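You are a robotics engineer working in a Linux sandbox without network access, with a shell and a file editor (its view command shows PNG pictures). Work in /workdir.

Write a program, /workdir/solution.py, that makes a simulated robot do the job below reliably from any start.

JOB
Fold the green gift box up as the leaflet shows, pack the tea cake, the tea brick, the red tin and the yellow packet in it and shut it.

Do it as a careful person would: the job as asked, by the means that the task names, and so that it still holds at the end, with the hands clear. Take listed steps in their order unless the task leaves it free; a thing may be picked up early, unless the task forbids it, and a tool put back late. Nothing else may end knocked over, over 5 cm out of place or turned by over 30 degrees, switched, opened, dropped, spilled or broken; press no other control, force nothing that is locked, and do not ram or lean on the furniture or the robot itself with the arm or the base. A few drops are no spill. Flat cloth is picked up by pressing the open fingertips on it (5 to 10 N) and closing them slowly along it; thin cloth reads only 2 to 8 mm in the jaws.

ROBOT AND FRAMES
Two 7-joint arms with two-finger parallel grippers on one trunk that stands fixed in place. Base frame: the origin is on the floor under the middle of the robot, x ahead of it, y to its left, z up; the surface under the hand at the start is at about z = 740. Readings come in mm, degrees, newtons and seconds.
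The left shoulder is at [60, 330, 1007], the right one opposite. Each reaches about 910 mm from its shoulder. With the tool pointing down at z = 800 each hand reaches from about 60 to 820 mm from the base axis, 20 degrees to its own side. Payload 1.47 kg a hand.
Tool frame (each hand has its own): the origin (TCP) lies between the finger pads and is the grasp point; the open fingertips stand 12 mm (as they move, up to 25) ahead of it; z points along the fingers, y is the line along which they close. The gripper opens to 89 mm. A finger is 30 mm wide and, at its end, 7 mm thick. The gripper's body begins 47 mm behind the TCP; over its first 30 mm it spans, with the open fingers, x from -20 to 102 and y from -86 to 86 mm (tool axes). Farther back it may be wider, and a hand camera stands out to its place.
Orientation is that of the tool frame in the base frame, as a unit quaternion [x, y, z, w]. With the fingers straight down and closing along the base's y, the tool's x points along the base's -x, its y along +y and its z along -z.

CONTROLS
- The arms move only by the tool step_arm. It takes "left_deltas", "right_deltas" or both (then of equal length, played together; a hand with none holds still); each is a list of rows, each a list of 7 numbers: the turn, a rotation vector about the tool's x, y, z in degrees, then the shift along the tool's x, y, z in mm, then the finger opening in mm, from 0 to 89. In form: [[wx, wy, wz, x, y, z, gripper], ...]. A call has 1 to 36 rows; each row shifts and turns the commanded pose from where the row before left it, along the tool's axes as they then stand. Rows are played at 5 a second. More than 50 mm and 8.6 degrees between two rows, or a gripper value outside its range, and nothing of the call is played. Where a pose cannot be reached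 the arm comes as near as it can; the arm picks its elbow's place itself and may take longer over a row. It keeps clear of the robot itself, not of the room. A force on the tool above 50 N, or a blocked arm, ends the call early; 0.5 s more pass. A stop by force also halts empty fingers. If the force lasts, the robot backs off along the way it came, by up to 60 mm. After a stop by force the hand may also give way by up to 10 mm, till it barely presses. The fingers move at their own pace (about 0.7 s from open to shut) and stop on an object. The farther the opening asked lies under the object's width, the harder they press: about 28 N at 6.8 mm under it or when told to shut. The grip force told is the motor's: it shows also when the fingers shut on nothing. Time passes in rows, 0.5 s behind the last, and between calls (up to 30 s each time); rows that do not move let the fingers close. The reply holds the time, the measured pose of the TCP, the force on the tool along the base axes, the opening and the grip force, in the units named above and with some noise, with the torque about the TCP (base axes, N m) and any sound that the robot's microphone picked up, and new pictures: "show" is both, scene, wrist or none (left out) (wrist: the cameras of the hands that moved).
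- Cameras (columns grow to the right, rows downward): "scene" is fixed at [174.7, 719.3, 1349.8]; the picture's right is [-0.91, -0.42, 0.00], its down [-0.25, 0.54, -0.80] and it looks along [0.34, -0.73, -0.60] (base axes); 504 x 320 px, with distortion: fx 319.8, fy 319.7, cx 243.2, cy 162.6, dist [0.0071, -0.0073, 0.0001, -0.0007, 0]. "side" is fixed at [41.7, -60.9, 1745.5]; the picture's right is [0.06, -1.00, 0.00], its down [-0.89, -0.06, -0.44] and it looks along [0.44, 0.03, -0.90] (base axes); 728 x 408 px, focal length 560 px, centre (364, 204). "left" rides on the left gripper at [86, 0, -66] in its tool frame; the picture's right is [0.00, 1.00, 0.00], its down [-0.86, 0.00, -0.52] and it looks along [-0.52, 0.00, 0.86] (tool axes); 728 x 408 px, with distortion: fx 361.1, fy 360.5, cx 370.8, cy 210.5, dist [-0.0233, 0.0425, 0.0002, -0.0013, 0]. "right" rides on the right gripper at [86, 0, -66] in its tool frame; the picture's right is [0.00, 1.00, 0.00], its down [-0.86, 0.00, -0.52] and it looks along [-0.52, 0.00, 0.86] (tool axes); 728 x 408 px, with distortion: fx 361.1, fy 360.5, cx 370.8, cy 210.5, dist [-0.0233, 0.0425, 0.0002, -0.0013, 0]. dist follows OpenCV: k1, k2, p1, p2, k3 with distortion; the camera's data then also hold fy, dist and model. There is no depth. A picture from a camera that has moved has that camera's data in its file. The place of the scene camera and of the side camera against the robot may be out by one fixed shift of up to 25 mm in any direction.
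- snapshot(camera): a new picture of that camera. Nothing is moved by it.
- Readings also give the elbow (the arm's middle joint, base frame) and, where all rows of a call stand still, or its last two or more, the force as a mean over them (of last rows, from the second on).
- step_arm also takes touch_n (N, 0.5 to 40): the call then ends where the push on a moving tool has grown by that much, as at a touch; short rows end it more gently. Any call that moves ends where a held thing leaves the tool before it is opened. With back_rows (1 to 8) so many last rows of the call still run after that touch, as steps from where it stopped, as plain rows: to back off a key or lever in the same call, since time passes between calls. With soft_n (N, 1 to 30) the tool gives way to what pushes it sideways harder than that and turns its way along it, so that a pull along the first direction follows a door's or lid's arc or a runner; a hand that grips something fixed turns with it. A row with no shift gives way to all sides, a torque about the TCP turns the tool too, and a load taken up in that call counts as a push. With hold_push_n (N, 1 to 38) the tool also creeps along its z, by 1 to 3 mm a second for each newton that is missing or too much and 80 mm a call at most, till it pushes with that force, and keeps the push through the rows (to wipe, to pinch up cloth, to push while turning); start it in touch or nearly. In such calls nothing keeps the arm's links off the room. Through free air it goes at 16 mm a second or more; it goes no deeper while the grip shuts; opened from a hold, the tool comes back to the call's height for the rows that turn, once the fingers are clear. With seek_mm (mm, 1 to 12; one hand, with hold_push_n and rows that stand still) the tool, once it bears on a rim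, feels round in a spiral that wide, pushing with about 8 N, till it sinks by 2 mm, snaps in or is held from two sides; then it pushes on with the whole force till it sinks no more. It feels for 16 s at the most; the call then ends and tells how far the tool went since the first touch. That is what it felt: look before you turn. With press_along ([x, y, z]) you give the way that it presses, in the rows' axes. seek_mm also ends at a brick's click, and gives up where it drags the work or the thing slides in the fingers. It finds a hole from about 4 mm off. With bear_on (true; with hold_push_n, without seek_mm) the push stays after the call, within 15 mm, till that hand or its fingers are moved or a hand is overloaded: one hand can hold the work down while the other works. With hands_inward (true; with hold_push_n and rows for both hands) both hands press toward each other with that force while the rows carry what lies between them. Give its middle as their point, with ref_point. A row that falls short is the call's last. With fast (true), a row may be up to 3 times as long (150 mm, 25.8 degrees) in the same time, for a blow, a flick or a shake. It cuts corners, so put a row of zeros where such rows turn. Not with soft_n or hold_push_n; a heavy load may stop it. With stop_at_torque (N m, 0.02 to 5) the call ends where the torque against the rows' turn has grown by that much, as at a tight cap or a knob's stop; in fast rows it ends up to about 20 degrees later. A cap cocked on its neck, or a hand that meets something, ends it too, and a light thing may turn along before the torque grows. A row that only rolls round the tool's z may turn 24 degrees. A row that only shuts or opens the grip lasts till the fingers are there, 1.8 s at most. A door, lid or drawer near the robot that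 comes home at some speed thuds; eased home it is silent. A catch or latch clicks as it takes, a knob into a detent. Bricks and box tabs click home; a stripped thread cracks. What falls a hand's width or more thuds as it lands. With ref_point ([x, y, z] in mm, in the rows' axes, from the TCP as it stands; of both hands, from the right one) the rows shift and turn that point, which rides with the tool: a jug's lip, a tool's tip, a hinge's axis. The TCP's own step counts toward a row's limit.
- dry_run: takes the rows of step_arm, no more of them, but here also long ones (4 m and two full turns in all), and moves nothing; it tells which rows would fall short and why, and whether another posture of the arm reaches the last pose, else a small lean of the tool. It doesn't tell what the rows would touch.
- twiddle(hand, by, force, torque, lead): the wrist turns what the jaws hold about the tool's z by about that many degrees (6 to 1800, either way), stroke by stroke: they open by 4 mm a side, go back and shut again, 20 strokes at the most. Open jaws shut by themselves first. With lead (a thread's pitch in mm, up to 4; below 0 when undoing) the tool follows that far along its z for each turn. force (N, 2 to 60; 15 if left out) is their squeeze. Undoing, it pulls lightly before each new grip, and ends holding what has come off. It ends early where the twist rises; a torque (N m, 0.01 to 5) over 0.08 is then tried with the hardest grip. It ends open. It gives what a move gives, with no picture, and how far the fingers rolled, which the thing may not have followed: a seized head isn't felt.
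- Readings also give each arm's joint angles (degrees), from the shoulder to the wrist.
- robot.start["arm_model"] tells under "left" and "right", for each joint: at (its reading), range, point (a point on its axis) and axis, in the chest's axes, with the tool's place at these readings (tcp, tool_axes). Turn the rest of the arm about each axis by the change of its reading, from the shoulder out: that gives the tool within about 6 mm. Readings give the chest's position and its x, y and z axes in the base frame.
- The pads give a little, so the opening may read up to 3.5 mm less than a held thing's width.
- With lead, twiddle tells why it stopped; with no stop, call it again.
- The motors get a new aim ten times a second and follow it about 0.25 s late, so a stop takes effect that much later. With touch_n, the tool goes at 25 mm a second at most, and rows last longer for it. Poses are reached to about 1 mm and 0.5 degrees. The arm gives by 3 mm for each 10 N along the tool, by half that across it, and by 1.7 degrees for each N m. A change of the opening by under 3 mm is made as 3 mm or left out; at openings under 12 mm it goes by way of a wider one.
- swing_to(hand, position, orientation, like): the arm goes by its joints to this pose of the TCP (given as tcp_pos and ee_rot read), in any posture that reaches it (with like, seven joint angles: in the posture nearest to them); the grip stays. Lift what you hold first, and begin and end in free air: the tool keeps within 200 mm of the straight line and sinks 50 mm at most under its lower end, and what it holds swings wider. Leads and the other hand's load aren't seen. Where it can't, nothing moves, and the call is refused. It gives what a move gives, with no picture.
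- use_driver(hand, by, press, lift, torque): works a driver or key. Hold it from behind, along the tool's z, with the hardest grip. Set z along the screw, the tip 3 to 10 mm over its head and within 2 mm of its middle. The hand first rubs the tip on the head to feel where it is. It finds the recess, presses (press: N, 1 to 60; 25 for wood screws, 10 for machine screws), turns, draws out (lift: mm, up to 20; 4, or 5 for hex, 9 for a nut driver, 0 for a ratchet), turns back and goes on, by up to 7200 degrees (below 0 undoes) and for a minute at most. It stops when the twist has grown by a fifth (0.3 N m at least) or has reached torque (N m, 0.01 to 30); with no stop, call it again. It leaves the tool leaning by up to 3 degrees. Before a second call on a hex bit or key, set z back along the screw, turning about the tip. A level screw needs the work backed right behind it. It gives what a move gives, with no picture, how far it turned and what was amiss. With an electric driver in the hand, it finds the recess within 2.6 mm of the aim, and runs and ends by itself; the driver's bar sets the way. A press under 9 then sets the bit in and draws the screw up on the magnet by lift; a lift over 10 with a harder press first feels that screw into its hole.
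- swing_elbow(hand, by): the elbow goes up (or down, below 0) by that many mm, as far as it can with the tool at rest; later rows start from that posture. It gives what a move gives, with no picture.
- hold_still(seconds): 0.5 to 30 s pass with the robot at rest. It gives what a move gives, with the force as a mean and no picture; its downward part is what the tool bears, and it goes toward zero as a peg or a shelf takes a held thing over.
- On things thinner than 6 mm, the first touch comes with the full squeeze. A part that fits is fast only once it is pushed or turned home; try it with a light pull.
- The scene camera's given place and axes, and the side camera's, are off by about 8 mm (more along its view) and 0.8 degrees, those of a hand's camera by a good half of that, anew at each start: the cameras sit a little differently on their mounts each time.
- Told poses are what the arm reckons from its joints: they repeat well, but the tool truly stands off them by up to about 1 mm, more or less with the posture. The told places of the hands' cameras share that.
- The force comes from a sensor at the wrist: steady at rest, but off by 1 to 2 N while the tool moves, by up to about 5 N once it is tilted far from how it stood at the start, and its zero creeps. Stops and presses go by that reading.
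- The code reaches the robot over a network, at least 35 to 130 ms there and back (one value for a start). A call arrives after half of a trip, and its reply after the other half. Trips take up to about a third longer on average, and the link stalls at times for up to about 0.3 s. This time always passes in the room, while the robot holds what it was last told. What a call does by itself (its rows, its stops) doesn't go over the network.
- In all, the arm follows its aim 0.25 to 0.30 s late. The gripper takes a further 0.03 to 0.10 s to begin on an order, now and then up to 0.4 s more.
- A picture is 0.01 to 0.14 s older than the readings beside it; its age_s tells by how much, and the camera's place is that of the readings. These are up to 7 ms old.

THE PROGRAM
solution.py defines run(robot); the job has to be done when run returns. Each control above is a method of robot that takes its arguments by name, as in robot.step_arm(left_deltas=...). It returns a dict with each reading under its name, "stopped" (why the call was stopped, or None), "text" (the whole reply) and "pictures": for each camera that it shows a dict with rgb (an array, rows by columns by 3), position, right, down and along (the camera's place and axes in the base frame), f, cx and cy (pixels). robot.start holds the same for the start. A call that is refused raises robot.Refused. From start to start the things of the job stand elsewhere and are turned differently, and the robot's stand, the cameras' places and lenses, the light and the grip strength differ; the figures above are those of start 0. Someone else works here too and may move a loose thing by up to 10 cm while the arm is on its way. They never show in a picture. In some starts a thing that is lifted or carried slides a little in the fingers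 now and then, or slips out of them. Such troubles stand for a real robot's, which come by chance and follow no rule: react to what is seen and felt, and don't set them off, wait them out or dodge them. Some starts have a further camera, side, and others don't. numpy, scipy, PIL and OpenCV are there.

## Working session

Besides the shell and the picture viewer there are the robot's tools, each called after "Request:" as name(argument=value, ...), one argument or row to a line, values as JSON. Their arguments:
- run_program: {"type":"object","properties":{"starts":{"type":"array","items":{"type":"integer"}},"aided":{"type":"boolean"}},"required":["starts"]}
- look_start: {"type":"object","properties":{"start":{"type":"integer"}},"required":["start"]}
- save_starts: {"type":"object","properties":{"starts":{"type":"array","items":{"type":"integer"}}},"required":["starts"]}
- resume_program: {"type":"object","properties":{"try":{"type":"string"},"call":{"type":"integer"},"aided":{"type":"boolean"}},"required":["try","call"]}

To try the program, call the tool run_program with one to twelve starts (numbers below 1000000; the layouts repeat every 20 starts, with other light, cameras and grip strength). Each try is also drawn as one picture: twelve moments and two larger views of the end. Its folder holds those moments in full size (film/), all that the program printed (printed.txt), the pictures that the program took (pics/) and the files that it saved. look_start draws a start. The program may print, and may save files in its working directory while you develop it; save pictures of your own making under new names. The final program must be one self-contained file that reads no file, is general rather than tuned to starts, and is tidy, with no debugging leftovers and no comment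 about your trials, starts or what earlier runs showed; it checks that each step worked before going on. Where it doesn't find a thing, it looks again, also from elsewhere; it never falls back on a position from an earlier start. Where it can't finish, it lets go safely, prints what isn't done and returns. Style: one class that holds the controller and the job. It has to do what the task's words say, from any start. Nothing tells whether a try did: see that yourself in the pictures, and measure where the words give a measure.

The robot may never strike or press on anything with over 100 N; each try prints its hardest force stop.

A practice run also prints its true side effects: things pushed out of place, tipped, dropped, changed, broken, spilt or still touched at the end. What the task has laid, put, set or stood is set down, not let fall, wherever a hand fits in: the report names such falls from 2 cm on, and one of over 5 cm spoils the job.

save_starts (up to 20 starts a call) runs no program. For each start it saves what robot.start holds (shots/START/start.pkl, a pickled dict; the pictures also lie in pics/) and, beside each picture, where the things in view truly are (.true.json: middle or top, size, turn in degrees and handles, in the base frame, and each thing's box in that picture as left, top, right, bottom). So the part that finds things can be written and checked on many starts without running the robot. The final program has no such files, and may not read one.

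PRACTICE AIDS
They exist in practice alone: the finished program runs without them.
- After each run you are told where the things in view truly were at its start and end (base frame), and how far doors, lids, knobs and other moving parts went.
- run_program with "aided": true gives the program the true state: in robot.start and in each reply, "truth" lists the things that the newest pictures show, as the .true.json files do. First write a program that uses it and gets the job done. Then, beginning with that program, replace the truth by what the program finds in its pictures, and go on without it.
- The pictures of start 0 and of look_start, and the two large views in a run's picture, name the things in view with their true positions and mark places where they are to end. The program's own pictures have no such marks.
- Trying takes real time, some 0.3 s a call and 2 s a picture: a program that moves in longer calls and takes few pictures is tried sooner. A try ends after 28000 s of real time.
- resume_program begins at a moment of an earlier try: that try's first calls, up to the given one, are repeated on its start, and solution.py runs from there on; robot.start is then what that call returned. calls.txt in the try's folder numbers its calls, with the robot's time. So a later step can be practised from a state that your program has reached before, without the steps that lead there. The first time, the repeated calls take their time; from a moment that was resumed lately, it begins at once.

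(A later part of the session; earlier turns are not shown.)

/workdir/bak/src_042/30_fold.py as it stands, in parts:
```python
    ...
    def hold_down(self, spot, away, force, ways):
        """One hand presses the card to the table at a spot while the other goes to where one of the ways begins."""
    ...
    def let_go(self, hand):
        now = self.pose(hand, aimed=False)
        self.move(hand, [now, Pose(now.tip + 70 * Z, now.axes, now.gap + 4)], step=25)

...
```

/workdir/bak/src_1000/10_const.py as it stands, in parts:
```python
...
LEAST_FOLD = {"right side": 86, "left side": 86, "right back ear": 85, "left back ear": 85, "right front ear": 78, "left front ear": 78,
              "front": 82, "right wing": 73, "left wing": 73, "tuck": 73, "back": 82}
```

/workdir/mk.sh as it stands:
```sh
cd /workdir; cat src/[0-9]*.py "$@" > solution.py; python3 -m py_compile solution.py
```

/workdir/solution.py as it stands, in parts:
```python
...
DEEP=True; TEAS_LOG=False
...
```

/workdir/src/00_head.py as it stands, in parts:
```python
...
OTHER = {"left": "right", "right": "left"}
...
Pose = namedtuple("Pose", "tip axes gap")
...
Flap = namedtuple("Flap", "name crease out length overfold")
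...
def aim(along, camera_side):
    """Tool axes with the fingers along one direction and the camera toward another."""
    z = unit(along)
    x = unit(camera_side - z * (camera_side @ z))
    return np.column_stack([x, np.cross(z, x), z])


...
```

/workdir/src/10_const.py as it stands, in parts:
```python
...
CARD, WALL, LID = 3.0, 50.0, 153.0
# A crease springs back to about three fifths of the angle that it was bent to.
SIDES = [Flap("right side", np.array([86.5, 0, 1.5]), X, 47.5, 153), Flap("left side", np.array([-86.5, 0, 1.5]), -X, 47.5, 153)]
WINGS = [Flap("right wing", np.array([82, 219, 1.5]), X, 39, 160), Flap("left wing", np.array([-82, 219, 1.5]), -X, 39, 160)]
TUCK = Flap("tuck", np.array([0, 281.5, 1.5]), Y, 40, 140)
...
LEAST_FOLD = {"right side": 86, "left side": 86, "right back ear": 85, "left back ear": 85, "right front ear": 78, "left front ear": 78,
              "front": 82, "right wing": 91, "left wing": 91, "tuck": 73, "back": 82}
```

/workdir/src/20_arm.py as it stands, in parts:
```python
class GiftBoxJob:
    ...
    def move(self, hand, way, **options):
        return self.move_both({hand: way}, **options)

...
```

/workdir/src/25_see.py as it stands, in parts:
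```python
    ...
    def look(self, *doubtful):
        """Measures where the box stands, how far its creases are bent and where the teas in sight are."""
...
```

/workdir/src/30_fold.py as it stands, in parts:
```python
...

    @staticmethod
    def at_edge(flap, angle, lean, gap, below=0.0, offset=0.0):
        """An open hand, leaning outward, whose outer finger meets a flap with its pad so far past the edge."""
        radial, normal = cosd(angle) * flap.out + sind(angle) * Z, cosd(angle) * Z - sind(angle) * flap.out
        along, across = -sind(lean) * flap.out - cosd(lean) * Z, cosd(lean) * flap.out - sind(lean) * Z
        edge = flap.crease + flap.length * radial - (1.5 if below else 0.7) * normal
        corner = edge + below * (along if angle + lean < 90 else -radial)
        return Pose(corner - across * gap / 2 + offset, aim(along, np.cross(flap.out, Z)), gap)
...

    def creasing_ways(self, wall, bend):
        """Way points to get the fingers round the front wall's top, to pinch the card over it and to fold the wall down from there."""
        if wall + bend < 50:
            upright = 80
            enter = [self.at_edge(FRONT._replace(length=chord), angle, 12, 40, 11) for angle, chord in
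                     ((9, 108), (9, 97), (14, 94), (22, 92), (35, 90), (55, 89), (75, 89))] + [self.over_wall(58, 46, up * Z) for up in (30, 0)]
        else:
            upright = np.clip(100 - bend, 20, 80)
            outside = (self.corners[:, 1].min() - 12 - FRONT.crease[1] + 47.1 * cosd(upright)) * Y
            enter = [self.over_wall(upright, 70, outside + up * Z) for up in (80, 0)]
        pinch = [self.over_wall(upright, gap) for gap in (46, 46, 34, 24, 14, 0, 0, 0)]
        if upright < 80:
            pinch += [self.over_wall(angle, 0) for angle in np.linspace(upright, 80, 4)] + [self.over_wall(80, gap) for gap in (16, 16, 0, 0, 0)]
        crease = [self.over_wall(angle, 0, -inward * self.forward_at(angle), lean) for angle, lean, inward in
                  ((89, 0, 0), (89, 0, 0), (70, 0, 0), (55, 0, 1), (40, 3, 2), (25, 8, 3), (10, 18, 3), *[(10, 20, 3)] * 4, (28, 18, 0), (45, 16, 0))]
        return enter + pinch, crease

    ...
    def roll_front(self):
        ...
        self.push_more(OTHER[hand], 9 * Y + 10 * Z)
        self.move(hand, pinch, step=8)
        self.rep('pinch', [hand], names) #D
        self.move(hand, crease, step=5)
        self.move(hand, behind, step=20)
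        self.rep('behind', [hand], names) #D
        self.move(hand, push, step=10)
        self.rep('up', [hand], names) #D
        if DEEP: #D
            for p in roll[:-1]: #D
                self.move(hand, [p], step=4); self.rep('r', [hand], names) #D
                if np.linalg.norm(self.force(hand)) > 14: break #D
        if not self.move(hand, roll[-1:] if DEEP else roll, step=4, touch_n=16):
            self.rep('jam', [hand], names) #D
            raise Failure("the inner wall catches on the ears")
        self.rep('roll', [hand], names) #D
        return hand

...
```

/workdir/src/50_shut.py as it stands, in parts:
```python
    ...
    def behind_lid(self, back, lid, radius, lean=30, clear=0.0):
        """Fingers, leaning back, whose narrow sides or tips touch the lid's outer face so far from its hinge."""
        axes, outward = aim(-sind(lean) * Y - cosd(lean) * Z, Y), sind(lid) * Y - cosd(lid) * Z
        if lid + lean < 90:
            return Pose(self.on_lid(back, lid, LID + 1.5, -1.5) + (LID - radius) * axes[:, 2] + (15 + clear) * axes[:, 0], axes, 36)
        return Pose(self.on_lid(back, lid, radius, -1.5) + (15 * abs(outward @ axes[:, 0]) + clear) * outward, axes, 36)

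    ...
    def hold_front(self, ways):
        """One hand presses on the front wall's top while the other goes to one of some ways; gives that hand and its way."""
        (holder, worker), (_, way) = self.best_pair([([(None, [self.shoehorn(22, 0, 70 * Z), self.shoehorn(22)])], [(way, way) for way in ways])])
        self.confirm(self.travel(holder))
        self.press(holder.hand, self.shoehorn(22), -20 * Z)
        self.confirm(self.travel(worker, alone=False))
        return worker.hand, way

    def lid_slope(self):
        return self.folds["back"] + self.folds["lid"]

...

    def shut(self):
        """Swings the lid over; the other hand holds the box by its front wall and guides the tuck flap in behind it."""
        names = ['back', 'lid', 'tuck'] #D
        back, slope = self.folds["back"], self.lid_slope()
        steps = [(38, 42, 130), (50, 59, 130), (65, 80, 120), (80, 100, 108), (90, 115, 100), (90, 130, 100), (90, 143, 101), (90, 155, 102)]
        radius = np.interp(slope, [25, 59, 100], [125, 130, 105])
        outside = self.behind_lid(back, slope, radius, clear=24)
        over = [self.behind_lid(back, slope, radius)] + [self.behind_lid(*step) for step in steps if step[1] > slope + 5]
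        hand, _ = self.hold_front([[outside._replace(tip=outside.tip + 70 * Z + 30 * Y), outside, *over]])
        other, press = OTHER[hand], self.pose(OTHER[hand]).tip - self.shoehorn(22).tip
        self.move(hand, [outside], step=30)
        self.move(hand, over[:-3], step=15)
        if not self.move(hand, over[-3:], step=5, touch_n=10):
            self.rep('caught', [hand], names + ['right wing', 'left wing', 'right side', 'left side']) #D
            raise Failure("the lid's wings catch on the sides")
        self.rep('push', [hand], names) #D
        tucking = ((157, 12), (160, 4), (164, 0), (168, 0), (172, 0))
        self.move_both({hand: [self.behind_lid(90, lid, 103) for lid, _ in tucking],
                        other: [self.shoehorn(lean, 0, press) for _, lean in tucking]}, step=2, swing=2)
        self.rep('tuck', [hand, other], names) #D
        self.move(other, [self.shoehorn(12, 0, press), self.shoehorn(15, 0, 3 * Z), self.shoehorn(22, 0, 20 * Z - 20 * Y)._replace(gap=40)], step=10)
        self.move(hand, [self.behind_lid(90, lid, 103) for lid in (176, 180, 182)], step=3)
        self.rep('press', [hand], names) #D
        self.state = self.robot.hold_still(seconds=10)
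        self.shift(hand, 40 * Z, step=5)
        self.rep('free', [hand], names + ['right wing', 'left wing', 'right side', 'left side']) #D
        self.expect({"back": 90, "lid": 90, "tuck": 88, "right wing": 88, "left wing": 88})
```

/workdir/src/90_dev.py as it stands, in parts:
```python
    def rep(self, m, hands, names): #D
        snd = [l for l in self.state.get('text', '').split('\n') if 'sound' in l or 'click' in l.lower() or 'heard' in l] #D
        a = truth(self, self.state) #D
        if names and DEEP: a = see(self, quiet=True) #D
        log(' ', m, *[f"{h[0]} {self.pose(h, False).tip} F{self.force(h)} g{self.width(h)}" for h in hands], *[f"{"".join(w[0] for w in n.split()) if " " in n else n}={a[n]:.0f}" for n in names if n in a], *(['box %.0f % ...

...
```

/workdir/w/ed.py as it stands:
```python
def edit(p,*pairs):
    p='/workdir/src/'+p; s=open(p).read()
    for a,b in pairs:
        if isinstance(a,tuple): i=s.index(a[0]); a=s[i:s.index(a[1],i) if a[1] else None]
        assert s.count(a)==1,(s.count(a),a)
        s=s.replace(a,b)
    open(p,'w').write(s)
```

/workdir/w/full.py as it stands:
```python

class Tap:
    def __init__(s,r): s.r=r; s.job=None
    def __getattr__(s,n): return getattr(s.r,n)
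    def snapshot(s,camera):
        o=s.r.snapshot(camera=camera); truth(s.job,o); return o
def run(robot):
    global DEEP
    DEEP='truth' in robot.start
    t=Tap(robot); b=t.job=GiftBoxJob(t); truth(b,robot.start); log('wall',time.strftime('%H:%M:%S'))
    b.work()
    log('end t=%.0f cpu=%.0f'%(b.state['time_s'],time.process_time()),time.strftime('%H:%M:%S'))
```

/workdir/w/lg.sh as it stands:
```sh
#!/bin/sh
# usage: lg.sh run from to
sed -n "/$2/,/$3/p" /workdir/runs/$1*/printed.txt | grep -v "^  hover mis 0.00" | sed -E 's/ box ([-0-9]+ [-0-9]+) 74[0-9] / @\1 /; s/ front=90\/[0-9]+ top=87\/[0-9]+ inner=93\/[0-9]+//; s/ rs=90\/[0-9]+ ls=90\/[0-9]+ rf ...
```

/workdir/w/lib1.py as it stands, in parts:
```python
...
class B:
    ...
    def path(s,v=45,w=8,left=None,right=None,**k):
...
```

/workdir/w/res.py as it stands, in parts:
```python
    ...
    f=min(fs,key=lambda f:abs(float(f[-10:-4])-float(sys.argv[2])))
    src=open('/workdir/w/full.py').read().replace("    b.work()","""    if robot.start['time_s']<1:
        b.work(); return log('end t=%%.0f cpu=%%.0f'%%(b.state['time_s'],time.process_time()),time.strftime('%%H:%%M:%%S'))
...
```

Request:
resume_program(
  try="062_start43",
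  call=404,
  aided=true,
)

```text
start 43: the program ran to its end; ended at 1340 s after 203 calls; force stops 0; side effects: none; picture: runs/064_start43/film.png
truly, at the start (base frame, mm): green gift box middle [448.0, 26.0, 741.0], turned 178.0 degrees; tea cake middle [452.0, 403.0, 750.0], turned -1.0 degrees; green gift box inside top [448.0, 24.0, 743.0], turned 178.0 degrees; tea brick middle [576.0, -296.0, 749.0], turned -21.0 degrees; red tin middle [374.0, 318.0, 750.0], turned 95.0 degrees; yellow packet middle [369.0, -419.0, 750.0], turned -163.0 degrees; green gift box lid middle [439.0, -179.0, 741.0], turned to 0.0 degrees (shut 90.0, open 0.0); green gift box right lid wing middle [339.0, -178.0, 741.0], turned to 0.0 degrees (shut 90.0, open 0.0); green gift box lid flap middle [435.0, -275.0, 741.0], turned to 0.0 degrees (shut 90.0, open 0.0); green gift box back wall middle [443.0, -79.0, 741.0], turned to -0.0 degrees (shut 90.0, open 0.0); green gift box inner wall middle [455.0, 184.0, 741.0], turned to 0.0 degrees (shut 90.0, open 0.0); green gift box left lid wing middle [539.0, -187.0, 741.0], turned to 0.0 degrees (shut 90.0, open 0.0); green gift box wall top middle [454.0, 158.0, 741.0], turned to -0.0 degrees (shut 90.0, open 0.0); green gift box front wall middle [452.0, 131.0, 741.0], turned to -0.0 degrees (shut 90.0, open 0.0); green gift box right back ear middle [334.0, -74.0, 741.0], turned to 0.0 degrees (shut 90.0, open 0.0); green gift box right front ear middle [343.0, 138.0, 741.0], turned to -0.0 degrees (shut 90.0, open 0.0)
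truly, at the end (base frame, mm): green gift box middle [459.0, 31.0, 741.0], turned 178.0 degrees; tea cake middle [496.0, 62.0, 753.0], turned -93.0 degrees; green gift box inside top [459.0, 29.0, 743.0], turned 178.0 degrees; tea brick middle [425.0, 66.0, 752.0], turned -93.0 degrees; red tin middle [497.0, -3.0, 753.0], turned -86.0 degrees; yellow packet middle [421.0, -2.0, 753.0], turned 178.0 degrees; green gift box wall top middle [462.0, 109.0, 789.0], turned to 89.1 degrees (shut 90.0, open 0.0); green gift box front wall middle [462.0, 112.0, 765.0], turned to 89.4 degrees (shut 90.0, open 0.0); green gift box lid middle [455.0, -55.0, 852.0], turned to 55.9 degrees (shut 90.0, open 0.0); green gift box inner wall middle [462.0, 105.0, 765.0], turned to 90.0 degrees (shut 90.0, open 0.0); green gift box lid flap middle [457.0, -12.0, 919.0], turned to 85.6 degrees (shut 90.0, open 0.0); green gift box right lid wing middle [378.0, -34.0, 849.0], turned to 101.2 degrees (shut 90.0, open 0.0); green gift box left lid wing middle [538.0, -40.0, 849.0], turned to 88.5 degrees (shut 90.0, open 0.0); green gift box back wall middle [455.0, -65.0, 760.0], turned to 52.6 degrees (shut 90.0, open 0.0); green gift box right back ear middle [396.0, -43.0, 764.0], turned to 93.7 degrees (shut 90.0, open 0.0); green gift box left back ear middle [516.0, -49.0, 765.0], turned to 91.9 degrees (shut 90.0, open 0.0)
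truly, parts that move: green gift box lid turns from 90 (shut) to 0 (open) degrees: 0 at the start, -0.9 to 90.8 on the way, 55.9 at the end; green gift box right lid wing turns from 90 (shut) to 0 (open) degrees: 0 at the start, 0 to 171.7 on the way, 101.2 at the end; green gift box lid flap turns from 90 (shut) to 0 (open) degrees: 0 at the start, 0 to 97.1 on the way, 85.6 at the end; green gift box back wall turns from 90 (shut) to 0 (open) degrees: -0 at the start, -0.2 to 90.6 on the way, 52.6 at the end; green gift box inner wall turns from 90 (shut) to 0 (open) degrees: 0 at the start, 0 to 90.9 on the way, 90 at the end; green gift box left lid wing turns from 90 (shut) to 0 (open) degrees: 0 at the start, 0 to 170 on the way, 88.5 at the end; green gift box wall top turns from 90 (shut) to 0 (open) degrees: -0 at the start, -0 to 89.1 on the way, 89.1 at the end; green gift box front wall turns from 90 (shut) to 0 (open) degrees: -0 at the start, -0 to 90.6 on the way, 89.4 at the end
-1.5 0.4
  caught r [ -0.6  42.6 141.1] F[-0.1  0.8  1.4] g35.6 back=63 lid=62 tuck=86 rw=101 lw=90 rs=91 ls=90 box 458 27 741 178 0
Trouble while trying to shut the lid: the lid's wings catch on the sides.
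  look mis 0.008 vs truth 1.2 0.0 -0.5 vs last 0.4 0.9 0.1 front=90/89 top=87/89 inner=93/90 back=54/53 lid=54/56 tuck=85/86 rs=90/91 ls=90/90 rfe=90/90 lfe=90/90 rbe=92/91 lbe=92/91 rw=90/101 lw=94/90
== shut the lid t=1177 cpu=45
pair -2 ('left', 22, -6, 68, 0, 0, 0)
  hover mis 0.002 vs truth 0.6 0.2 -0.5 vs last -0.6 0.1 0.0
  press l [  0.5 -86.1  47.7] F[ 1.2 -1.2 19.7] g36.8 box 458 27 741 178 0
  hover mis 0.022 vs truth -2.0 -1.5 -0.1 vs last -3.2 -1.6 0.4
  caught r [ -0.4  41.5 141.2] F[0.1 0.9 1.7] g36.0 back=63 lid=62 tuck=86 rw=101 lw=89 rs=91 ls=90 box 458 29 741 178 0
Trouble while trying to shut the lid: the lid's wings catch on the sides.
  look mis 0.009 vs truth 1.7 -0.6 -0.3 vs last 0.5 1.4 0.3 front=90/89 top=87/89 inner=93/90 back=54/53 lid=55/56 tuck=85/86 rs=90/91 ls=90/90 rfe=90/90 lfe=90/90 rbe=93/93 lbe=93/92 rw=91/101 lw=94/89
== shut the lid t=1227 cpu=54
pair -2 ('left', 18, -6, 68, 0, 0, 0)
  hover mis 0.001 vs truth 1.2 -0.4 -0.2 vs last -0.6 0.2 0.0
  press l [  0.8 -85.4  47.8] F[ 1.2  0.  17. ] g36.8 box 458 29 741 178 0
  hover mis 0.024 vs truth -1.4 -1.6 -0.0 vs last -3.1 -1.0 0.3
  caught r [ -0.7  42.2 140.3] F[0.4 1.1 0.6] g36.0 back=63 lid=62 tuck=86 rw=101 lw=89 rs=91 ls=89 box 459 30 741 178 0
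Trouble while trying to shut the lid: the lid's wings catch on the sides.
  look mis 0.009 vs truth 1.0 -1.0 -0.4 vs last 0.3 0.6 -0.1 front=90/89 top=87/89 inner=93/90 back=54/53 lid=55/56 tuck=84/86 rs=90/91 ls=90/89 rfe=90/90 lfe=90/90 rbe=95/94 lbe=94/92 rw=94/101 lw=93/89
== shut the lid t=1276 cpu=63
pair -2 ('left', 18, -6, 68, 0, 0, 0)
  hover mis 0.002 vs truth 0.7 -0.7 -0.2 vs last -0.3 0.3 0.1
  press l [ -0.1 -86.1  48.1] F[ 0.6 -0.8 17.9] g36.4 box 459 29 741 178 0
  hover mis 0.024 vs truth -1.7 -1.3 -0.1 vs last -2.7 -1.3 0.3
  caught r [ -1.3  41.5 141. ] F[-0.5  1.   1.5] g26.8 back=64 lid=62 tuck=86 rw=101 lw=88 rs=91 ls=89 box 459 31 741 178 0
Trouble while trying to shut the lid: the lid's wings catch on the sides.
  look mis 0.008 vs truth 1.2 -0.6 -0.4 vs last 0.2 1.4 -0.1 front=90/89 top=87/89 inner=93/90 back=53/53 lid=55/56 tuck=84/86 rs=90/91 ls=90/89 rfe=90/90 lfe=90/90 rbe=95/94 lbe=93/92 rw=99/101 lw=92/88
Giving up: could not shut the lid. Not done: shut the lid.
end t=1340 cpu=72 10:29:29
```

```bash
cd /workdir; w/lg.sh 064 "wall" "end t" | head -42; ls runs/064_start43/film
```

```text
wall 10:22:44
== raise the right wing t=885 cpu=1
pair 26 ('right', 23, 24, 38, 0, 1, 0)
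 press r [-31.5 218.4 7.9] F[-6.7 2.1 36.6] g65.6 @456 27 177 0
 second l [ 44.6 217.5 10.5] F[ 2.6 -0.3 3.4] g16.8 rw=171 @456 27 177 0
 look mis 0.003 vs truth 1.5 2.5 -0.1 vs last -0.3 -0.1 -0.2 tuck=81/85 rs=90/91 ls=90/90 rfe=90/90 lfe=90 rbe=93/93 lbe=91/92 rw=100/101 lw=87/87
== raise the left wing t=940 cpu=10
pair 27 ('left', 24, 24, 38, 0, 1, 0)
 press l [ 30.5 215.3 7.6] F[ 8.1 -1.4 37.3] g66.4 @456 27 177 0
 second r [-46. 218.2 11.2] F[-2. 0.1 4.6] g17.2 lw=170 @456 27 177 0
 look mis 0.003 vs truth 1.7 2.6 0.1 vs last 0.2 0.1 0.2 tuck=81/85 rs=90/91 ls=90/90 rfe=90/90 lfe=90 rbe=93/93 lbe=91/92 rw=100/101 lw=97/97
== lift the lid t=1000 cpu=17
pair 27 ('left', 22, 22, 107, 0, 0, 1)
 press l [ 1.5 -85.7 46.4] F[ 1.5 -0.5 20.2] g37.2 @456 27 177 0
 hover mis 0.014 vs truth -3.1 1.2 0.5 vs last -4.8 -1.4 0.4
 pinch r [-82.2 212.3 20.7] F[ 2.4 -0.1 2.8] g2.8 l [ 1.3 -85.8 46.3] F[ 1.3 -0.4 19.8] g37.2 lid=0 tuck=85 @457 27 177 0
 lift r [-83.3 134.3 125.7] F[3.6 2.7 0.1] g3.2 l [ 1.3 -87. 45.7] F[ 0.7 -1.3 18.5] g37.2 lid=4 tuck=85 @457 27 178 2
 look mis 0.003 vs truth 1.7 0.9 -0.5 vs last 1.0 -1.7 0.4 back=19/-0 lid=-1/-1 tuck=84/85 rbe=94/93 lbe=93/92 rw=100/101 lw=88/90
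== shut the lid t=1053 cpu=27
pair 28 ('left', 22, 22, 68, 0, 0, 0)
 press l [ 1.5 -86.2 46.8] F[ 1.2 -0.6 20.3] g36.8 @457 27 178 0
 hover mis 0.046 vs truth -2.2 6.6 0.2 vs last -3.9 5.6 0.7
 push r [ 1.6 -9.6 95.7] F[-0.1 1.1 0.6] g35.6 back=91 lid=64 tuck=85 @457 27 178 0
 tuck r [ 1.7 -19.5 72.3] F[-0.3 0.2 1.1] g35.6 l [ 1.2 -86.8 49. ] F[ 1. -3.6 22.1] g37.2 back=91 lid=80 tuck=97 @457 27 178 0
 press r [ 1.5 -21. 56. ] F[-0.1 -0.1 0.9] g35.6 back=91 lid=91 tuck=90 @457 27 178 0
 free r [ 2. -21.7 95.3] F[ 0. -0.1 0.2] g35.6 back=85 lid=74 tuck=86 rw=101 lw=90 rs=91 ls=90 @457 27 178 0
 look mis 0.009 vs truth 1.8 -0.9 -0.6 vs last 0.1 -1.8 -0.1 back=53/51 lid=53/55 tuck=85/86 rbe=91/89 lbe=90/88 rw=90/101 lw=92/90
== shut the lid t=1127 cpu=36
pair -6 ('left', 22, -10, 68, 0, 0, 0)
 press l [ 1.2 -85.7 48. ] F[ 1. -0.9 17.9] g37.2 @458 27 178 0
 hover mis 0.023 vs truth -2.1 -1.4 -0.2 vs last -2.9 -1.5 0.4
 caught r [ -0.6 42.6 141.1] F[-0.1 0.8 1.4] g35.6 back=63 lid=62 tuck=86 rw=101 lw=90 rs=91 ls=90 @458 27 178 0
Trouble while trying to shut the lid: the lid's wings catch on the sides.
 look mis 0.008 vs truth 1.2 0.0 -0.5 vs last 0.4 0.9 0.1 back=54/53 lid=54/56 tuck=85/86 rbe=92/91 lbe=92/91 rw=90/101 lw=94/90
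== shut the lid t=1177 cpu=45
pair -2 ('left', 22, -6, 68, 0, 0, 0)
 press l [ 0.5 -86.1 47.7] F[ 1.2 -1.2 19.7] g36.8 @458 27 178 0
 hover mis 0.022 vs truth -2.0 -1.5 -0.1 vs last -3.2 -1.6 0.4
 caught r [ -0.4 41.5 141.2] F[0.1 0.9 1.7] g36.0 back=63 lid=62 tuck=86 rw=101 lw=89 rs=91 ls=90 @458 29 178 0
Trouble while trying to shut the lid: the lid's wings catch on the sides.
 look mis 0.009 vs truth 1.7 -0.6 -0.3 vs last 0.5 1.4 0.3 back=54/53 lid=55/56 tuck=85/86 rbe=93/93 lbe=93/92 rw=91/101 lw=94/89
== shut the lid t=1227 cpu=54
00_885s.png
01_913s.png
02_973s.png
03_1026s.png
04_1029s.png
05_1085s.png
06_1095s.png
07_1099s.png
08_1159s.png
09_1208s.png
10_1308s.png
11_1340s.png
```

```bash
cd /workdir; cat > w/t.py <<'EOF'
import sys; sys.path.insert(0,'/workdir/w')
from ed import edit
edit('10_const.py',
 ('X, 39, 160), Flap("left wing", np.array([-82, 219, 1.5]), -X, 39, 160)]','X, 39, 135), Flap("left wing", np.array([-82, 219, 1.5]), -X, 39, 135)]'),
 ('"right wing": 91, "left wing": 91','"right wing": 73, "left wing": 73'))
edit('30_fold.py',
 ('''    def creasing_ways(self''','''    @staticmethod
    def spreading_way():
        """Way points for shut fingers to push both sides out as far as they go, so that the lid's wings will pass between them."""
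        return [Pose(np.array([side * x, -40, z]), aim(-Z, -X), 0) for side in (1, -1)
                for x, z in ((58, 65), (58, 36), (68, 36), (74, 36), (74, 36), (74, 36), (58, 36))]

    def creasing_ways(self'''))
EOF
python3 w/t.py; cat > src/95_exp.py <<'EOF'

    def exp_spread(self):
        way = self.spreading_way()
        hand, _ = self.hold_down([(np.array([0, 220, CARD]), Y, [(None, way)])], -22 * Z)
        names = ['right side', 'left side', 'right front ear', 'left front ear']
        for a in (way[:3], way[3:6], way[6:10], way[10:13], way[13:]):
            self.move(hand, a, step=12); self.rep('spread', [hand], names)
        self.let_go(hand); self.let_go(OTHER[hand])
        self.look()
EOF
cd w; python3 res.py 062.43 885 "b.exp_spread(); b.insist(b.steps()[17]); b.shut(); b.look(['back','lid']); b.robot.hold_still(seconds=30); see(b)"
```

```text
062_start43 call 404
```

Request:
resume_program(
  try="062_start43",
  call=404,
  aided=true,
)

```text
start 43: the program ran to its end; ended at 1089 s after 85 calls; force stops 0; side effects: none; picture: runs/065_start43/film.png
truly, at the start (base frame, mm): green gift box middle [448.0, 26.0, 741.0], turned 178.0 degrees; tea cake middle [452.0, 403.0, 750.0], turned -1.0 degrees; green gift box inside top [448.0, 24.0, 743.0], turned 178.0 degrees; tea brick middle [576.0, -296.0, 749.0], turned -21.0 degrees; red tin middle [374.0, 318.0, 750.0], turned 95.0 degrees; yellow packet middle [369.0, -419.0, 750.0], turned -163.0 degrees; green gift box lid middle [439.0, -179.0, 741.0], turned to 0.0 degrees (shut 90.0, open 0.0); green gift box right lid wing middle [339.0, -178.0, 741.0], turned to 0.0 degrees (shut 90.0, open 0.0); green gift box lid flap middle [435.0, -275.0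, 741.0], turned to 0.0 degrees (shut 90.0, open 0.0); green gift box back wall middle [443.0, -79.0, 741.0], turned to -0.0 degrees (shut 90.0, open 0.0); green gift box inner wall middle [455.0, 184.0, 741.0], turned to 0.0 degrees (shut 90.0, open 0.0); green gift box left lid wing middle [539.0, -187.0, 741.0], turned to 0.0 degrees (shut 90.0, open 0.0); green gift box wall top middle [454.0, 158.0, 741.0], turned to -0.0 degrees (shut 90.0, open 0.0); green gift box front wall middle [452.0, 131.0, 741.0], turned to -0.0 degrees (shut 90.0, open 0.0); green gift box right back ear middle [334.0, -74.0, 741.0], turned to 0.0 degrees (shut 90.0, open 0.0); green gift box right front ear middle [343.0, 138.0, 741.0], turned to -0.0 degrees (shut 90.0, open 0.0)
truly, at the end (base frame, mm): green gift box middle [460.0, 26.0, 741.0], turned 177.0 degrees; tea cake middle [498.0, 57.0, 753.0], turned -93.0 degrees; green gift box inside top [460.0, 24.0, 743.0], turned 177.0 degrees; tea brick middle [426.0, 61.0, 752.0], turned -93.0 degrees; red tin middle [498.0, -8.0, 753.0], turned -87.0 degrees; yellow packet middle [422.0, -6.0, 753.0], turned 177.0 degrees; green gift box wall top middle [464.0, 105.0, 789.0], turned to 88.6 degrees (shut 90.0, open 0.0); green gift box right front ear middle [406.0, 107.0, 765.0], turned to 89.6 degrees (shut 90.0, open 0.0); green gift box back wall middle [456.0, -55.0, 765.0], turned to 90.5 degrees (shut 90.0, open 0.0); green gift box front wall middle [464.0, 108.0, 765.0], turned to 89.4 degrees (shut 90.0, open 0.0); green gift box inner wall middle [463.0, 101.0, 766.0], turned to 90.5 degrees (shut 90.0, open 0.0); green gift box lid flap middle [463.0, 97.0, 766.0], turned to 89.5 degrees (shut 90.0, open 0.0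); green gift box right back ear middle [396.0, -48.0, 765.0], turned to 93.3 degrees (shut 90.0, open 0.0); green gift box lid middle [460.0, 22.0, 787.0], turned to 90.9 degrees (shut 90.0, open 0.0); green gift box left back ear middle [517.0, -54.0, 765.0], turned to 91.5 degrees (shut 90.0, open 0.0); green gift box right lid wing middle [377.0, 28.0, 768.0], turned to 87.7 degrees (shut 90.0, open 0.0)
truly, parts that move: green gift box lid turns from 90 (shut) to 0 (open) degrees: 0 at the start, -1.1 to 90.9 on the way, 90.9 at the end; green gift box right lid wing turns from 90 (shut) to 0 (open) degrees: 0 at the start, 0 to 87.7 on the way, 87.7 at the end; green gift box lid flap turns from 90 (shut) to 0 (open) degrees: 0 at the start, 0 to 97 on the way, 89.5 at the end; green gift box back wall turns from 90 (shut) to 0 (open) degrees: -0 at the start, -0 to 90.6 on the way, 90.5 at the end; green gift box inner wall turns from 90 (shut) to 0 (open) degrees: 0 at the start, 0 to 90.9 on the way, 90.5 at the end; green gift box left lid wing turns from 90 (shut) to 0 (open) degrees: 0 at the start, 0 to 89.4 on the way, 87.7 at the end; green gift box wall top turns from 90 (shut) to 0 (open) degrees: -0 at the start, -0 to 88.6 on the way, 88.6 at the end; green gift box front wall turns from 90 (shut) to 0 (open) degrees: -0 at the start, -0 to 90.6 on the way, 89.4 at the end
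g62.4 box 456 27 741 177 0
  hover mis 0.005 vs truth -0.1 1.4 1.4 vs last -2.0 -1.2 1.2
  spread l [ 67.9 -39.5  35.1] F[ 0.  -0.2 -0.1] g0.0 rs=91 box 456 27 741 177 0
  spread l [ 72.3 -40.3  35.2] F[-3.  -0.1  0. ] g0.0 rs=89 box 456 27 741 177 0
  spread l [-68.3 -39.7  35.1] F[-0.   0.1 -0.3] g0.0 ls=90 box 456 27 741 177 0
  spread l [-71.2 -38.9  33.9] F[4.5 0.3 1.3] g0.0 ls=89 box 458 26 741 177 0
  spread l [-57.7 -40.1  34.8] F[ 0.1 -0.1  0. ] g0.0 ls=89 box 458 26 741 177 0
  look mis 0.005 vs truth 1.8 3.4 -0.2 vs last 1.9 -0.2 -0.4 front=90/89 top=87/88 inner=93/91 tuck=80/85 rs=90/89 ls=90/89 rfe=90/90 lfe=90 rbe=92/93 lbe=91/92 rw=85/86 lw=88/87
== lift the lid t=922 cpu=8
pair 28 ('left', 22, 22, 107, 0, 0, 1)
  hover mis 0.004 vs truth 0.7 0.1 -0.1 vs last -1.2 -3.2 0.1
  press l [  1.9 -86.   46.2] F[ 1.7 -0.4 20.5] g37.2 box 458 26 741 177 0
  hover mis 0.020 vs truth -1.9 1.7 -0.3 vs last -3.8 -1.6 -0.0
  pinch r [-82.8 213.3  20.2] F[ 2.1 -0.1  2.4] g2.8 l [  1.8 -86.1  46.1] F[ 1.1 -0.4 19.9] g37.2 lid=0 tuck=85 box 459 26 741 177 0
  lift r [-83.5 134.9 124.8] F[ 2.9  3.2 -0.6] g3.2 l [  1.6 -87.   45.6] F[ 0.9 -1.4 19.1] g37.6 lid=4 tuck=85 box 460 26 743 177 1
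  look mis 0.005 vs truth 1.0 1.3 0.6 vs last 1.2 -2.1 0.8 front=90/89 top=87/88 inner=93/91 back=18/-0 lid=2/-1 tuck=84/85 rs=90/89 ls=90/89 rfe=90/90 lfe=90/90 rbe=94/93 lbe=92/92 rw=86/86 lw=87/87
pair 28 ('left', 22, 22, 68, 0, 0, 0)
  hover mis 0.003 vs truth 0.1 0.0 0.3 vs last -1.0 -1.3 -0.3
  press l [  2.  -86.5  46.6] F[ 1.2 -0.3 20.4] g37.6 box 460 26 741 177 0
  hover mis 0.039 vs truth 2.7 6.5 -0.1 vs last 1.7 5.2 -0.7
  push r [ -0.3 -10.   94.9] F[-0.3  1.1  0.7] g36.4 back=91 lid=64 tuck=85 box 460 26 741 177 0
  tuck r [ -0.1 -19.5  71.8] F[0.3 0.3 1.8] g36.4 l [  1.5 -87.2  49.2] F[ 2.1 -3.  22.7] g38.0 back=91 lid=81 tuck=97 box 460 26 741 177 0
  press r [ -1.  -21.7  56.7] F[0.2 0.3 2.7] g36.4 back=91 lid=90 tuck=90 box 460 26 741 177 0
  free r [ -1.1 -21.7  94.3] F[ 0.  -0.1 -0.2] g36.4 back=90 lid=91 tuck=90 rw=88 lw=88 rs=89 ls=89 box 460 26 741 177 0
  look mis 0.007 vs truth 1.1 0.6 0.4 vs last 0.1 -0.7 -0.2 front=90/89 top=87/89 inner=93/90 back=91/90 lid=109/91 tuck=88/90 rs=90/89 ls=90/89 rfe=90/90 lfe=90/90 rbe=93/93 lbe=93/92 rw=92/88 lw=88/88
SEE  back=90.5 box=(460.0, 26.0, 741.0, 177.0, 0) front=89.4 inner=90.5 left back ear=91.5 lid=90.9 right back ear=93.3 right front ear=89.6 right wing=87.7 top=88.6 tuck=89.5
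end t=1050 cpu=29 10:35:36
```

```bash
cd /workdir; cat > w/t.py <<'EOF'
import sys; sys.path.insert(0,'/workdir/w')
from ed import edit
edit('10_const.py',
 ('X, 39, 135), Flap("left wing", np.array([-82, 219, 1.5]), -X, 39, 135)]','X, 39, 137), Flap("left wing", np.array([-82, 219, 1.5]), -X, 39, 137)]'),
 ('"right wing": 73, "left wing": 73','"right wing": 77, "left wing": 77'),
 ('# A crease springs back to about three fifths of the angle that it was bent to.\n',
  '# A crease springs back to about three fifths of the angle that it was bent to.\n# The wings and the tuck stay a little short of square, for their spring is what holds the lid shut.\n'))
edit('30_fold.py',(('    @staticmethod\n    def spreading_way','    def creasing_ways'),''))
edit('50_shut.py',
 (('    def shut(self):','        other, press ='),'''    def spread_sides(self):
        """Pushes both sides out as far as they go, so that the lid's wings will pass between them."""
        hand, way = self.hold_front([[Pose(np.array([side * x, y, z]), aim(-Z, -X), 0) for side in (1, -1)
                                      for x, z in ((58, 95), (58, 36), (68, 36), (74, 36), (74, 36), (74, 36), (58, 36))] for y in (35, 15)])
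        self.move(hand, way[:7] + way[8:], step=12)
        self.rep('spread', [hand], ['right side', 'left side']) #D
        self.let_go(hand)
        self.let_go(OTHER[hand])

    def swinging_way(self):
        """Way points to get behind the lid and to swing it over till the tuck flap is near the front wall.

        The back wall has to stand before the wings come down. A lid that was bent before is therefore pushed next to its hinge.
        """
        back, slope = self.folds["back"], self.lid_slope()
        if slope < 85:
            radius = np.interp(slope, [25, 59, 100], [125, 130, 105])
            steps = [(38, 42, 130), (50, 59, 130), (65, 80, 120), (80, 100, 108), (90, 115, 100), (90, 130, 100), (90, 143, 101)]
            steps = [step for step in steps if step[1] > slope + 5]
        else:
            radius, bend = 15, min(self.folds["lid"], 55)
            steps = [(max(back, 75), max(back, 75) + bend, 15), (92, 92 + bend, 15), (91, 151, 30)]
        outside = self.behind_lid(back, slope, radius, clear=24)
        return [outside._replace(tip=outside.tip + 70 * Z + 30 * Y), outside,
                *(self.behind_lid(*step) for step in [(back, slope, radius), *steps, (90, 155, 102)])]

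    def shut(self):
        """Swings the lid over; the other hand holds the box by its front wall and guides the tuck flap in behind it."""
        names = ['back', 'lid', 'tuck'] #D
        if self.lid_slope() < 75:
            self.spread_sides()
            self.look(["back", "lid"])
        hand, way = self.hold_front([self.swinging_way()])
'''),
 (('        self.move(hand, [outside], step=30)','            self.rep(\'caught'),'''        self.move(hand, way[1:2], step=30)
        self.move(hand, way[2:-3], step=15)
        if not self.move(hand, way[-3:], step=5, touch_n=12):
'''))
EOF
python3 w/t.py; cat > src/95_exp.py <<'EOF'

    def exp_half(self):
        self.spread_sides(); self.look(["back", "lid"])
        hand, way = self.hold_front([self.swinging_way()])
        self.move(hand, way[1:], step=15)
        self.rep('half', [hand], ['back', 'lid'])
        self.move(hand, [self.behind_lid(70, 125, 100), self.behind_lid(55, 95, 100, clear=40)], step=15)
        self.let_go(hand); self.let_go(OTHER[hand])
        self.look(["back", "lid"])
EOF
cd w; python3 res.py 062.43 885 "b.insist(b.steps()[17]); b.exp_half(); b.work(18); b.robot.hold_still(seconds=30); see(b)"
```

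```text
062_start43 call 404
```

Request:
resume_program(
  try="062_start43",
  call=404,
  aided=true,
)

```text
start 43: the program ran to its end; ended at 1201 s after 122 calls; force stops 0; side effects: none; picture: runs/066_start43/film.png
truly, at the start (base frame, mm): green gift box middle [448.0, 26.0, 741.0], turned 178.0 degrees; tea cake middle [452.0, 403.0, 750.0], turned -1.0 degrees; green gift box inside top [448.0, 24.0, 743.0], turned 178.0 degrees; tea brick middle [576.0, -296.0, 749.0], turned -21.0 degrees; red tin middle [374.0, 318.0, 750.0], turned 95.0 degrees; yellow packet middle [369.0, -419.0, 750.0], turned -163.0 degrees; green gift box lid middle [439.0, -179.0, 741.0], turned to 0.0 degrees (shut 90.0, open 0.0); green gift box right lid wing middle [339.0, -178.0, 741.0], turned to 0.0 degrees (shut 90.0, open 0.0); green gift box lid flap middle [435.0, -275.0, 741.0], turned to 0.0 degrees (shut 90.0, open 0.0); green gift box back wall middle [443.0, -79.0, 741.0], turned to -0.0 degrees (shut 90.0, open 0.0); green gift box inner wall middle [455.0, 184.0, 741.0], turned to 0.0 degrees (shut 90.0, open 0.0); green gift box left lid wing middle [539.0, -187.0, 741.0], turned to 0.0 degrees (shut 90.0, open 0.0); green gift box wall top middle [454.0, 158.0, 741.0], turned to -0.0 degrees (shut 90.0, open 0.0); green gift box front wall middle [452.0, 131.0, 741.0], turned to -0.0 degrees (shut 90.0, open 0.0); green gift box right back ear middle [334.0, -74.0, 741.0], turned to 0.0 degrees (shut 90.0, open 0.0); green gift box right front ear middle [343.0, 138.0, 741.0], turned to -0.0 degrees (shut 90.0, open 0.0)
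truly, at the end (base frame, mm): green gift box middle [463.0, 26.0, 741.0], turned 180.0 degrees; tea cake middle [500.0, 58.0, 753.0], turned -91.0 degrees; green gift box inside top [463.0, 24.0, 743.0], turned 180.0 degrees; tea brick middle [428.0, 60.0, 752.0], turned -91.0 degrees; red tin middle [502.0, -6.0, 753.0], turned -84.0 degrees; yellow packet middle [427.0, -8.0, 753.0], turned 180.0 degrees; green gift box wall top middle [464.0, 105.0, 789.0], turned to 89.3 degrees (shut 90.0, open 0.0); green gift box front wall middle [464.0, 108.0, 765.0], turned to 89.4 degrees (shut 90.0, open 0.0); green gift box inner wall middle [464.0, 101.0, 765.0], turned to 89.9 degrees (shut 90.0, open 0.0); green gift box lid flap middle [464.0, 98.0, 766.0], turned to 89.4 degrees (shut 90.0, open 0.0); green gift box back wall middle [463.0, -55.0, 765.0], turned to 90.5 degrees (shut 90.0, open 0.0); green gift box right back ear middle [403.0, -50.0, 765.0], turned to 93.3 degrees (shut 90.0, open 0.0); green gift box left back ear middle [523.0, -52.0, 765.0], turned to 91.5 degrees (shut 90.0, open 0.0); green gift box lid middle [463.0, 22.0, 787.0], turned to 90.9 degrees (shut 90.0, open 0.0); green gift box right lid wing middle [381.0, 25.0, 768.0], turned to 87.7 degrees (shut 90.0, open 0.0); green gift box right side middle [377.0, 27.0, 765.0], turned to 89.4 degrees (shut 90.0, open 0.0)
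truly, parts that move: green gift box lid turns from 90 (shut) to 0 (open) degrees: 0 at the start, -1.1 to 90.9 on the way, 90.9 at the end; green gift box right lid wing turns from 90 (shut) to 0 (open) degrees: 0 at the start, 0 to 87.7 on the way, 87.7 at the end; green gift box lid flap turns from 90 (shut) to 0 (open) degrees: 0 at the start, 0 to 97.6 on the way, 89.4 at the end; green gift box back wall turns from 90 (shut) to 0 (open) degrees: -0 at the start, -0 to 90.6 on the way, 90.5 at the end; green gift box inner wall turns from 90 (shut) to 0 (open) degrees: 0 at the start, 0 to 90.9 on the way, 89.9 at the end; green gift box left lid wing turns from 90 (shut) to 0 (open) degrees: 0 at the start, 0 to 90 on the way, 87.7 at the end; green gift box wall top turns from 90 (shut) to 0 (open) degrees: -0 at the start, -0 to 89.3 on the way, 89.3 at the end; green gift box front wall turns from 90 (shut) to 0 (open) degrees: -0 at the start, -0 to 90.5 on the way, 89.4 at the end
2
  spread r [-58.   35.4  36.3] F[0.1 0.3 0. ] g0.0 rs=90 ls=89 box 460 26 741 179 0
  look mis 0.004 vs truth 1.8 1.8 -0.2 vs last 2.6 -0.4 1.0 front=90/89 top=87/88 inner=93/91 back=18/21 lid=2/-1 tuck=83/85 rs=90/90 ls=90/89 rfe=90/90 lfe=90/90 rbe=95/93 lbe=92/92 rw=86/86 lw=87/87
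pair 28 ('left', 22, 22, 68, 0, 0, 0)
  hover mis 0.003 vs truth 0.6 0.3 -0.5 vs last -1.2 -1.6 -0.3
  press l [  1.7 -85.1  47. ] F[ 0.8  0.8 20.2] g37.2 box 460 26 741 179 0
  hover mis 0.049 vs truth 4.9 9.6 -1.2 vs last 3.1 7.7 -1.0
  half r [ 0.4 -9.  93.9] F[-0.4  1.1  1.1] g35.6 back=91 lid=65 box 460 26 741 179 0
  look mis 0.011 vs truth 2.1 1.8 -0.0 vs last 0.4 -0.0 0.1 front=90/89 top=87/88 inner=93/91 back=43/91 lid=27/29 tuck=85/85 rs=90/90 ls=90/89 rfe=90/90 lfe=90/90 rbe=94/93 lbe=92/92 rw=80/86 lw=91/87
== shut the lid t=1036 cpu=31
pair 28 ('left', 22, 24, 63, 0, 0, 0)
  hover mis 0.002 vs truth 0.9 0.2 -0.2 vs last -1.2 -1.6 -0.2
  press l [  1.1 -85.5  47. ] F[ 1.5  0.4 17. ] g36.8 box 460 26 741 179 0
  hover mis 0.018 vs truth 1.0 2.4 -0.9 vs last -1.2 0.6 -0.9
  spread r [-58.5  35.9  35.7] F[ 0.2  0.  -0.1] g0.0 ls=89 box 463 26 741 180 0
  look mis 0.008 vs truth 2.1 0.9 -0.5 vs last 2.9 -0.9 0.5 front=90/89 top=87/88 inner=93/91 back=41/42 lid=30/29 tuck=83/85 rs=90/90 ls=90/89 rfe=90/90 lfe=90/90 rbe=94/93 lbe=93/92 rw=83/86 lw=89/87
pair 14 ('left', 22, 11, 23, 0, 0, 0)
  hover mis 0.003 vs truth 0.5 -0.2 -0.4 vs last -1.5 -1.1 0.0
  press l [  0.8 -85.7  47.3] F[ 1.6  0.5 16.5] g37.2 box 463 26 741 180 0
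  hover mis 0.006 vs truth 2.0 1.2 -0.3 vs last -0.0 0.3 0.2
  push r [-1.  -8.9 95.4] F[-0.   1.   0.6] g36.0 back=91 lid=64 tuck=85 box 463 26 741 180 0
  tuck r [ -0.9 -18.3  73.7] F[-0.1  4.6  3.5] g36.0 l [  0.5 -86.7  49.2] F[ 2.2 -5.1 18.7] g37.6 back=91 lid=80 tuck=98 box 463 26 741 180 0
  press r [ -0.8 -21.3  55.9] F[-0.3 -0.3  0.9] g36.0 back=90 lid=91 tuck=89 box 463 26 741 180 0
  free r [ -0.8 -21.2  95.3] F[-0.2 -0.2 -0.4] g35.6 back=90 lid=91 tuck=89 rw=88 lw=88 rs=89 ls=89 box 463 26 741 180 0
  look mis 0.007 vs truth 2.0 0.6 -0.5 vs last -0.0 -0.3 -0.0 front=90/89 top=87/89 inner=93/90 back=91/90 lid=105/91 tuck=88/89 rs=90/89 ls=90/89 rfe=90/90 lfe=90/90 rbe=93/93 lbe=94/92 rw=89/88 lw=88/88
The box is folded, packed and shut.
SEE  back=90.5 box=(463.0, 26.0, 741.0, 180.0, 0) front=89.4 inner=89.9 left back ear=91.5 lid=90.9 right back ear=93.3 right front ear=89.6 right wing=87.7 top=89.3 tuck=89.4
end t=1170 cpu=52 10:42:27
```

```bash
cd /workdir; rm src/95_exp.py; cat > w/t.py <<'EOF'
import sys; sys.path.insert(0,'/workdir/w')
from ed import edit
edit('30_fold.py',(('        if DEEP: #D','            self.rep(\'jam\''),'''        if not self.move(hand, roll, step=4, touch_n=16):
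'''))
EOF
python3 w/t.py; sh mk.sh w/full.py; cp solution.py bak/full_1045.py; cd w; python3 r1.py 1 7 9 10 11 12
```

```text
Traceback (most recent call last):
  File "/workdir/w/r1.py", line 58, in <module>
    for i in map(int,sys.argv[1:]): check(i,*job(i))
                                    ~~~~~^^^^^^^^^^^
  File "/workdir/w/r1.py", line 52, in check
    try: f()
         ~^^
  File "/workdir/solution.py", line 1464, in shut
    self.look(["back", "lid"])
    ~~~~~~~~~^^^^^^^^^^^^^^^^^
  File "/workdir/solution.py", line 872, in look
    values = self.recognised(sights, [group for group in doubtful if group[0] not in self.locked])
  File "/workdir/solution.py", line 861, in recognised
    found.append(self.measure(sights, values, doubtful + unsure))
                 ~~~~~~~~~~~~^^^^^^^^^^^^^^^^^^^^^^^^^^^^^^^^^^^
  File "/workdir/solution.py", line 845, in measure
    values = self.fitted(sights, values, PLACE_DOUBT, (8, 4))
  File "/workdir/solution.py", line 726, in fitted
    compare = self.comparer(sights, shrink, {**values, **dict(zip(names, numbers))})
  File "/workdir/solution.py", line 704, in comparer
    for sight in sights for clear in [self.without_teas(sight, about)]]
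                                      ~~~~~~~~~~~~~~~~~^^^^^^^^^^^^^^
  File "/workdir/solution.py", line 687, in without_teas
    clear, cube = sight.clear.copy(), np.array(list(product((-1, 1), (-1, 1), (0, 1))))
                  ^^^^^^^^^^^
AttributeError: 'int' object has no attribute 'clear'
```

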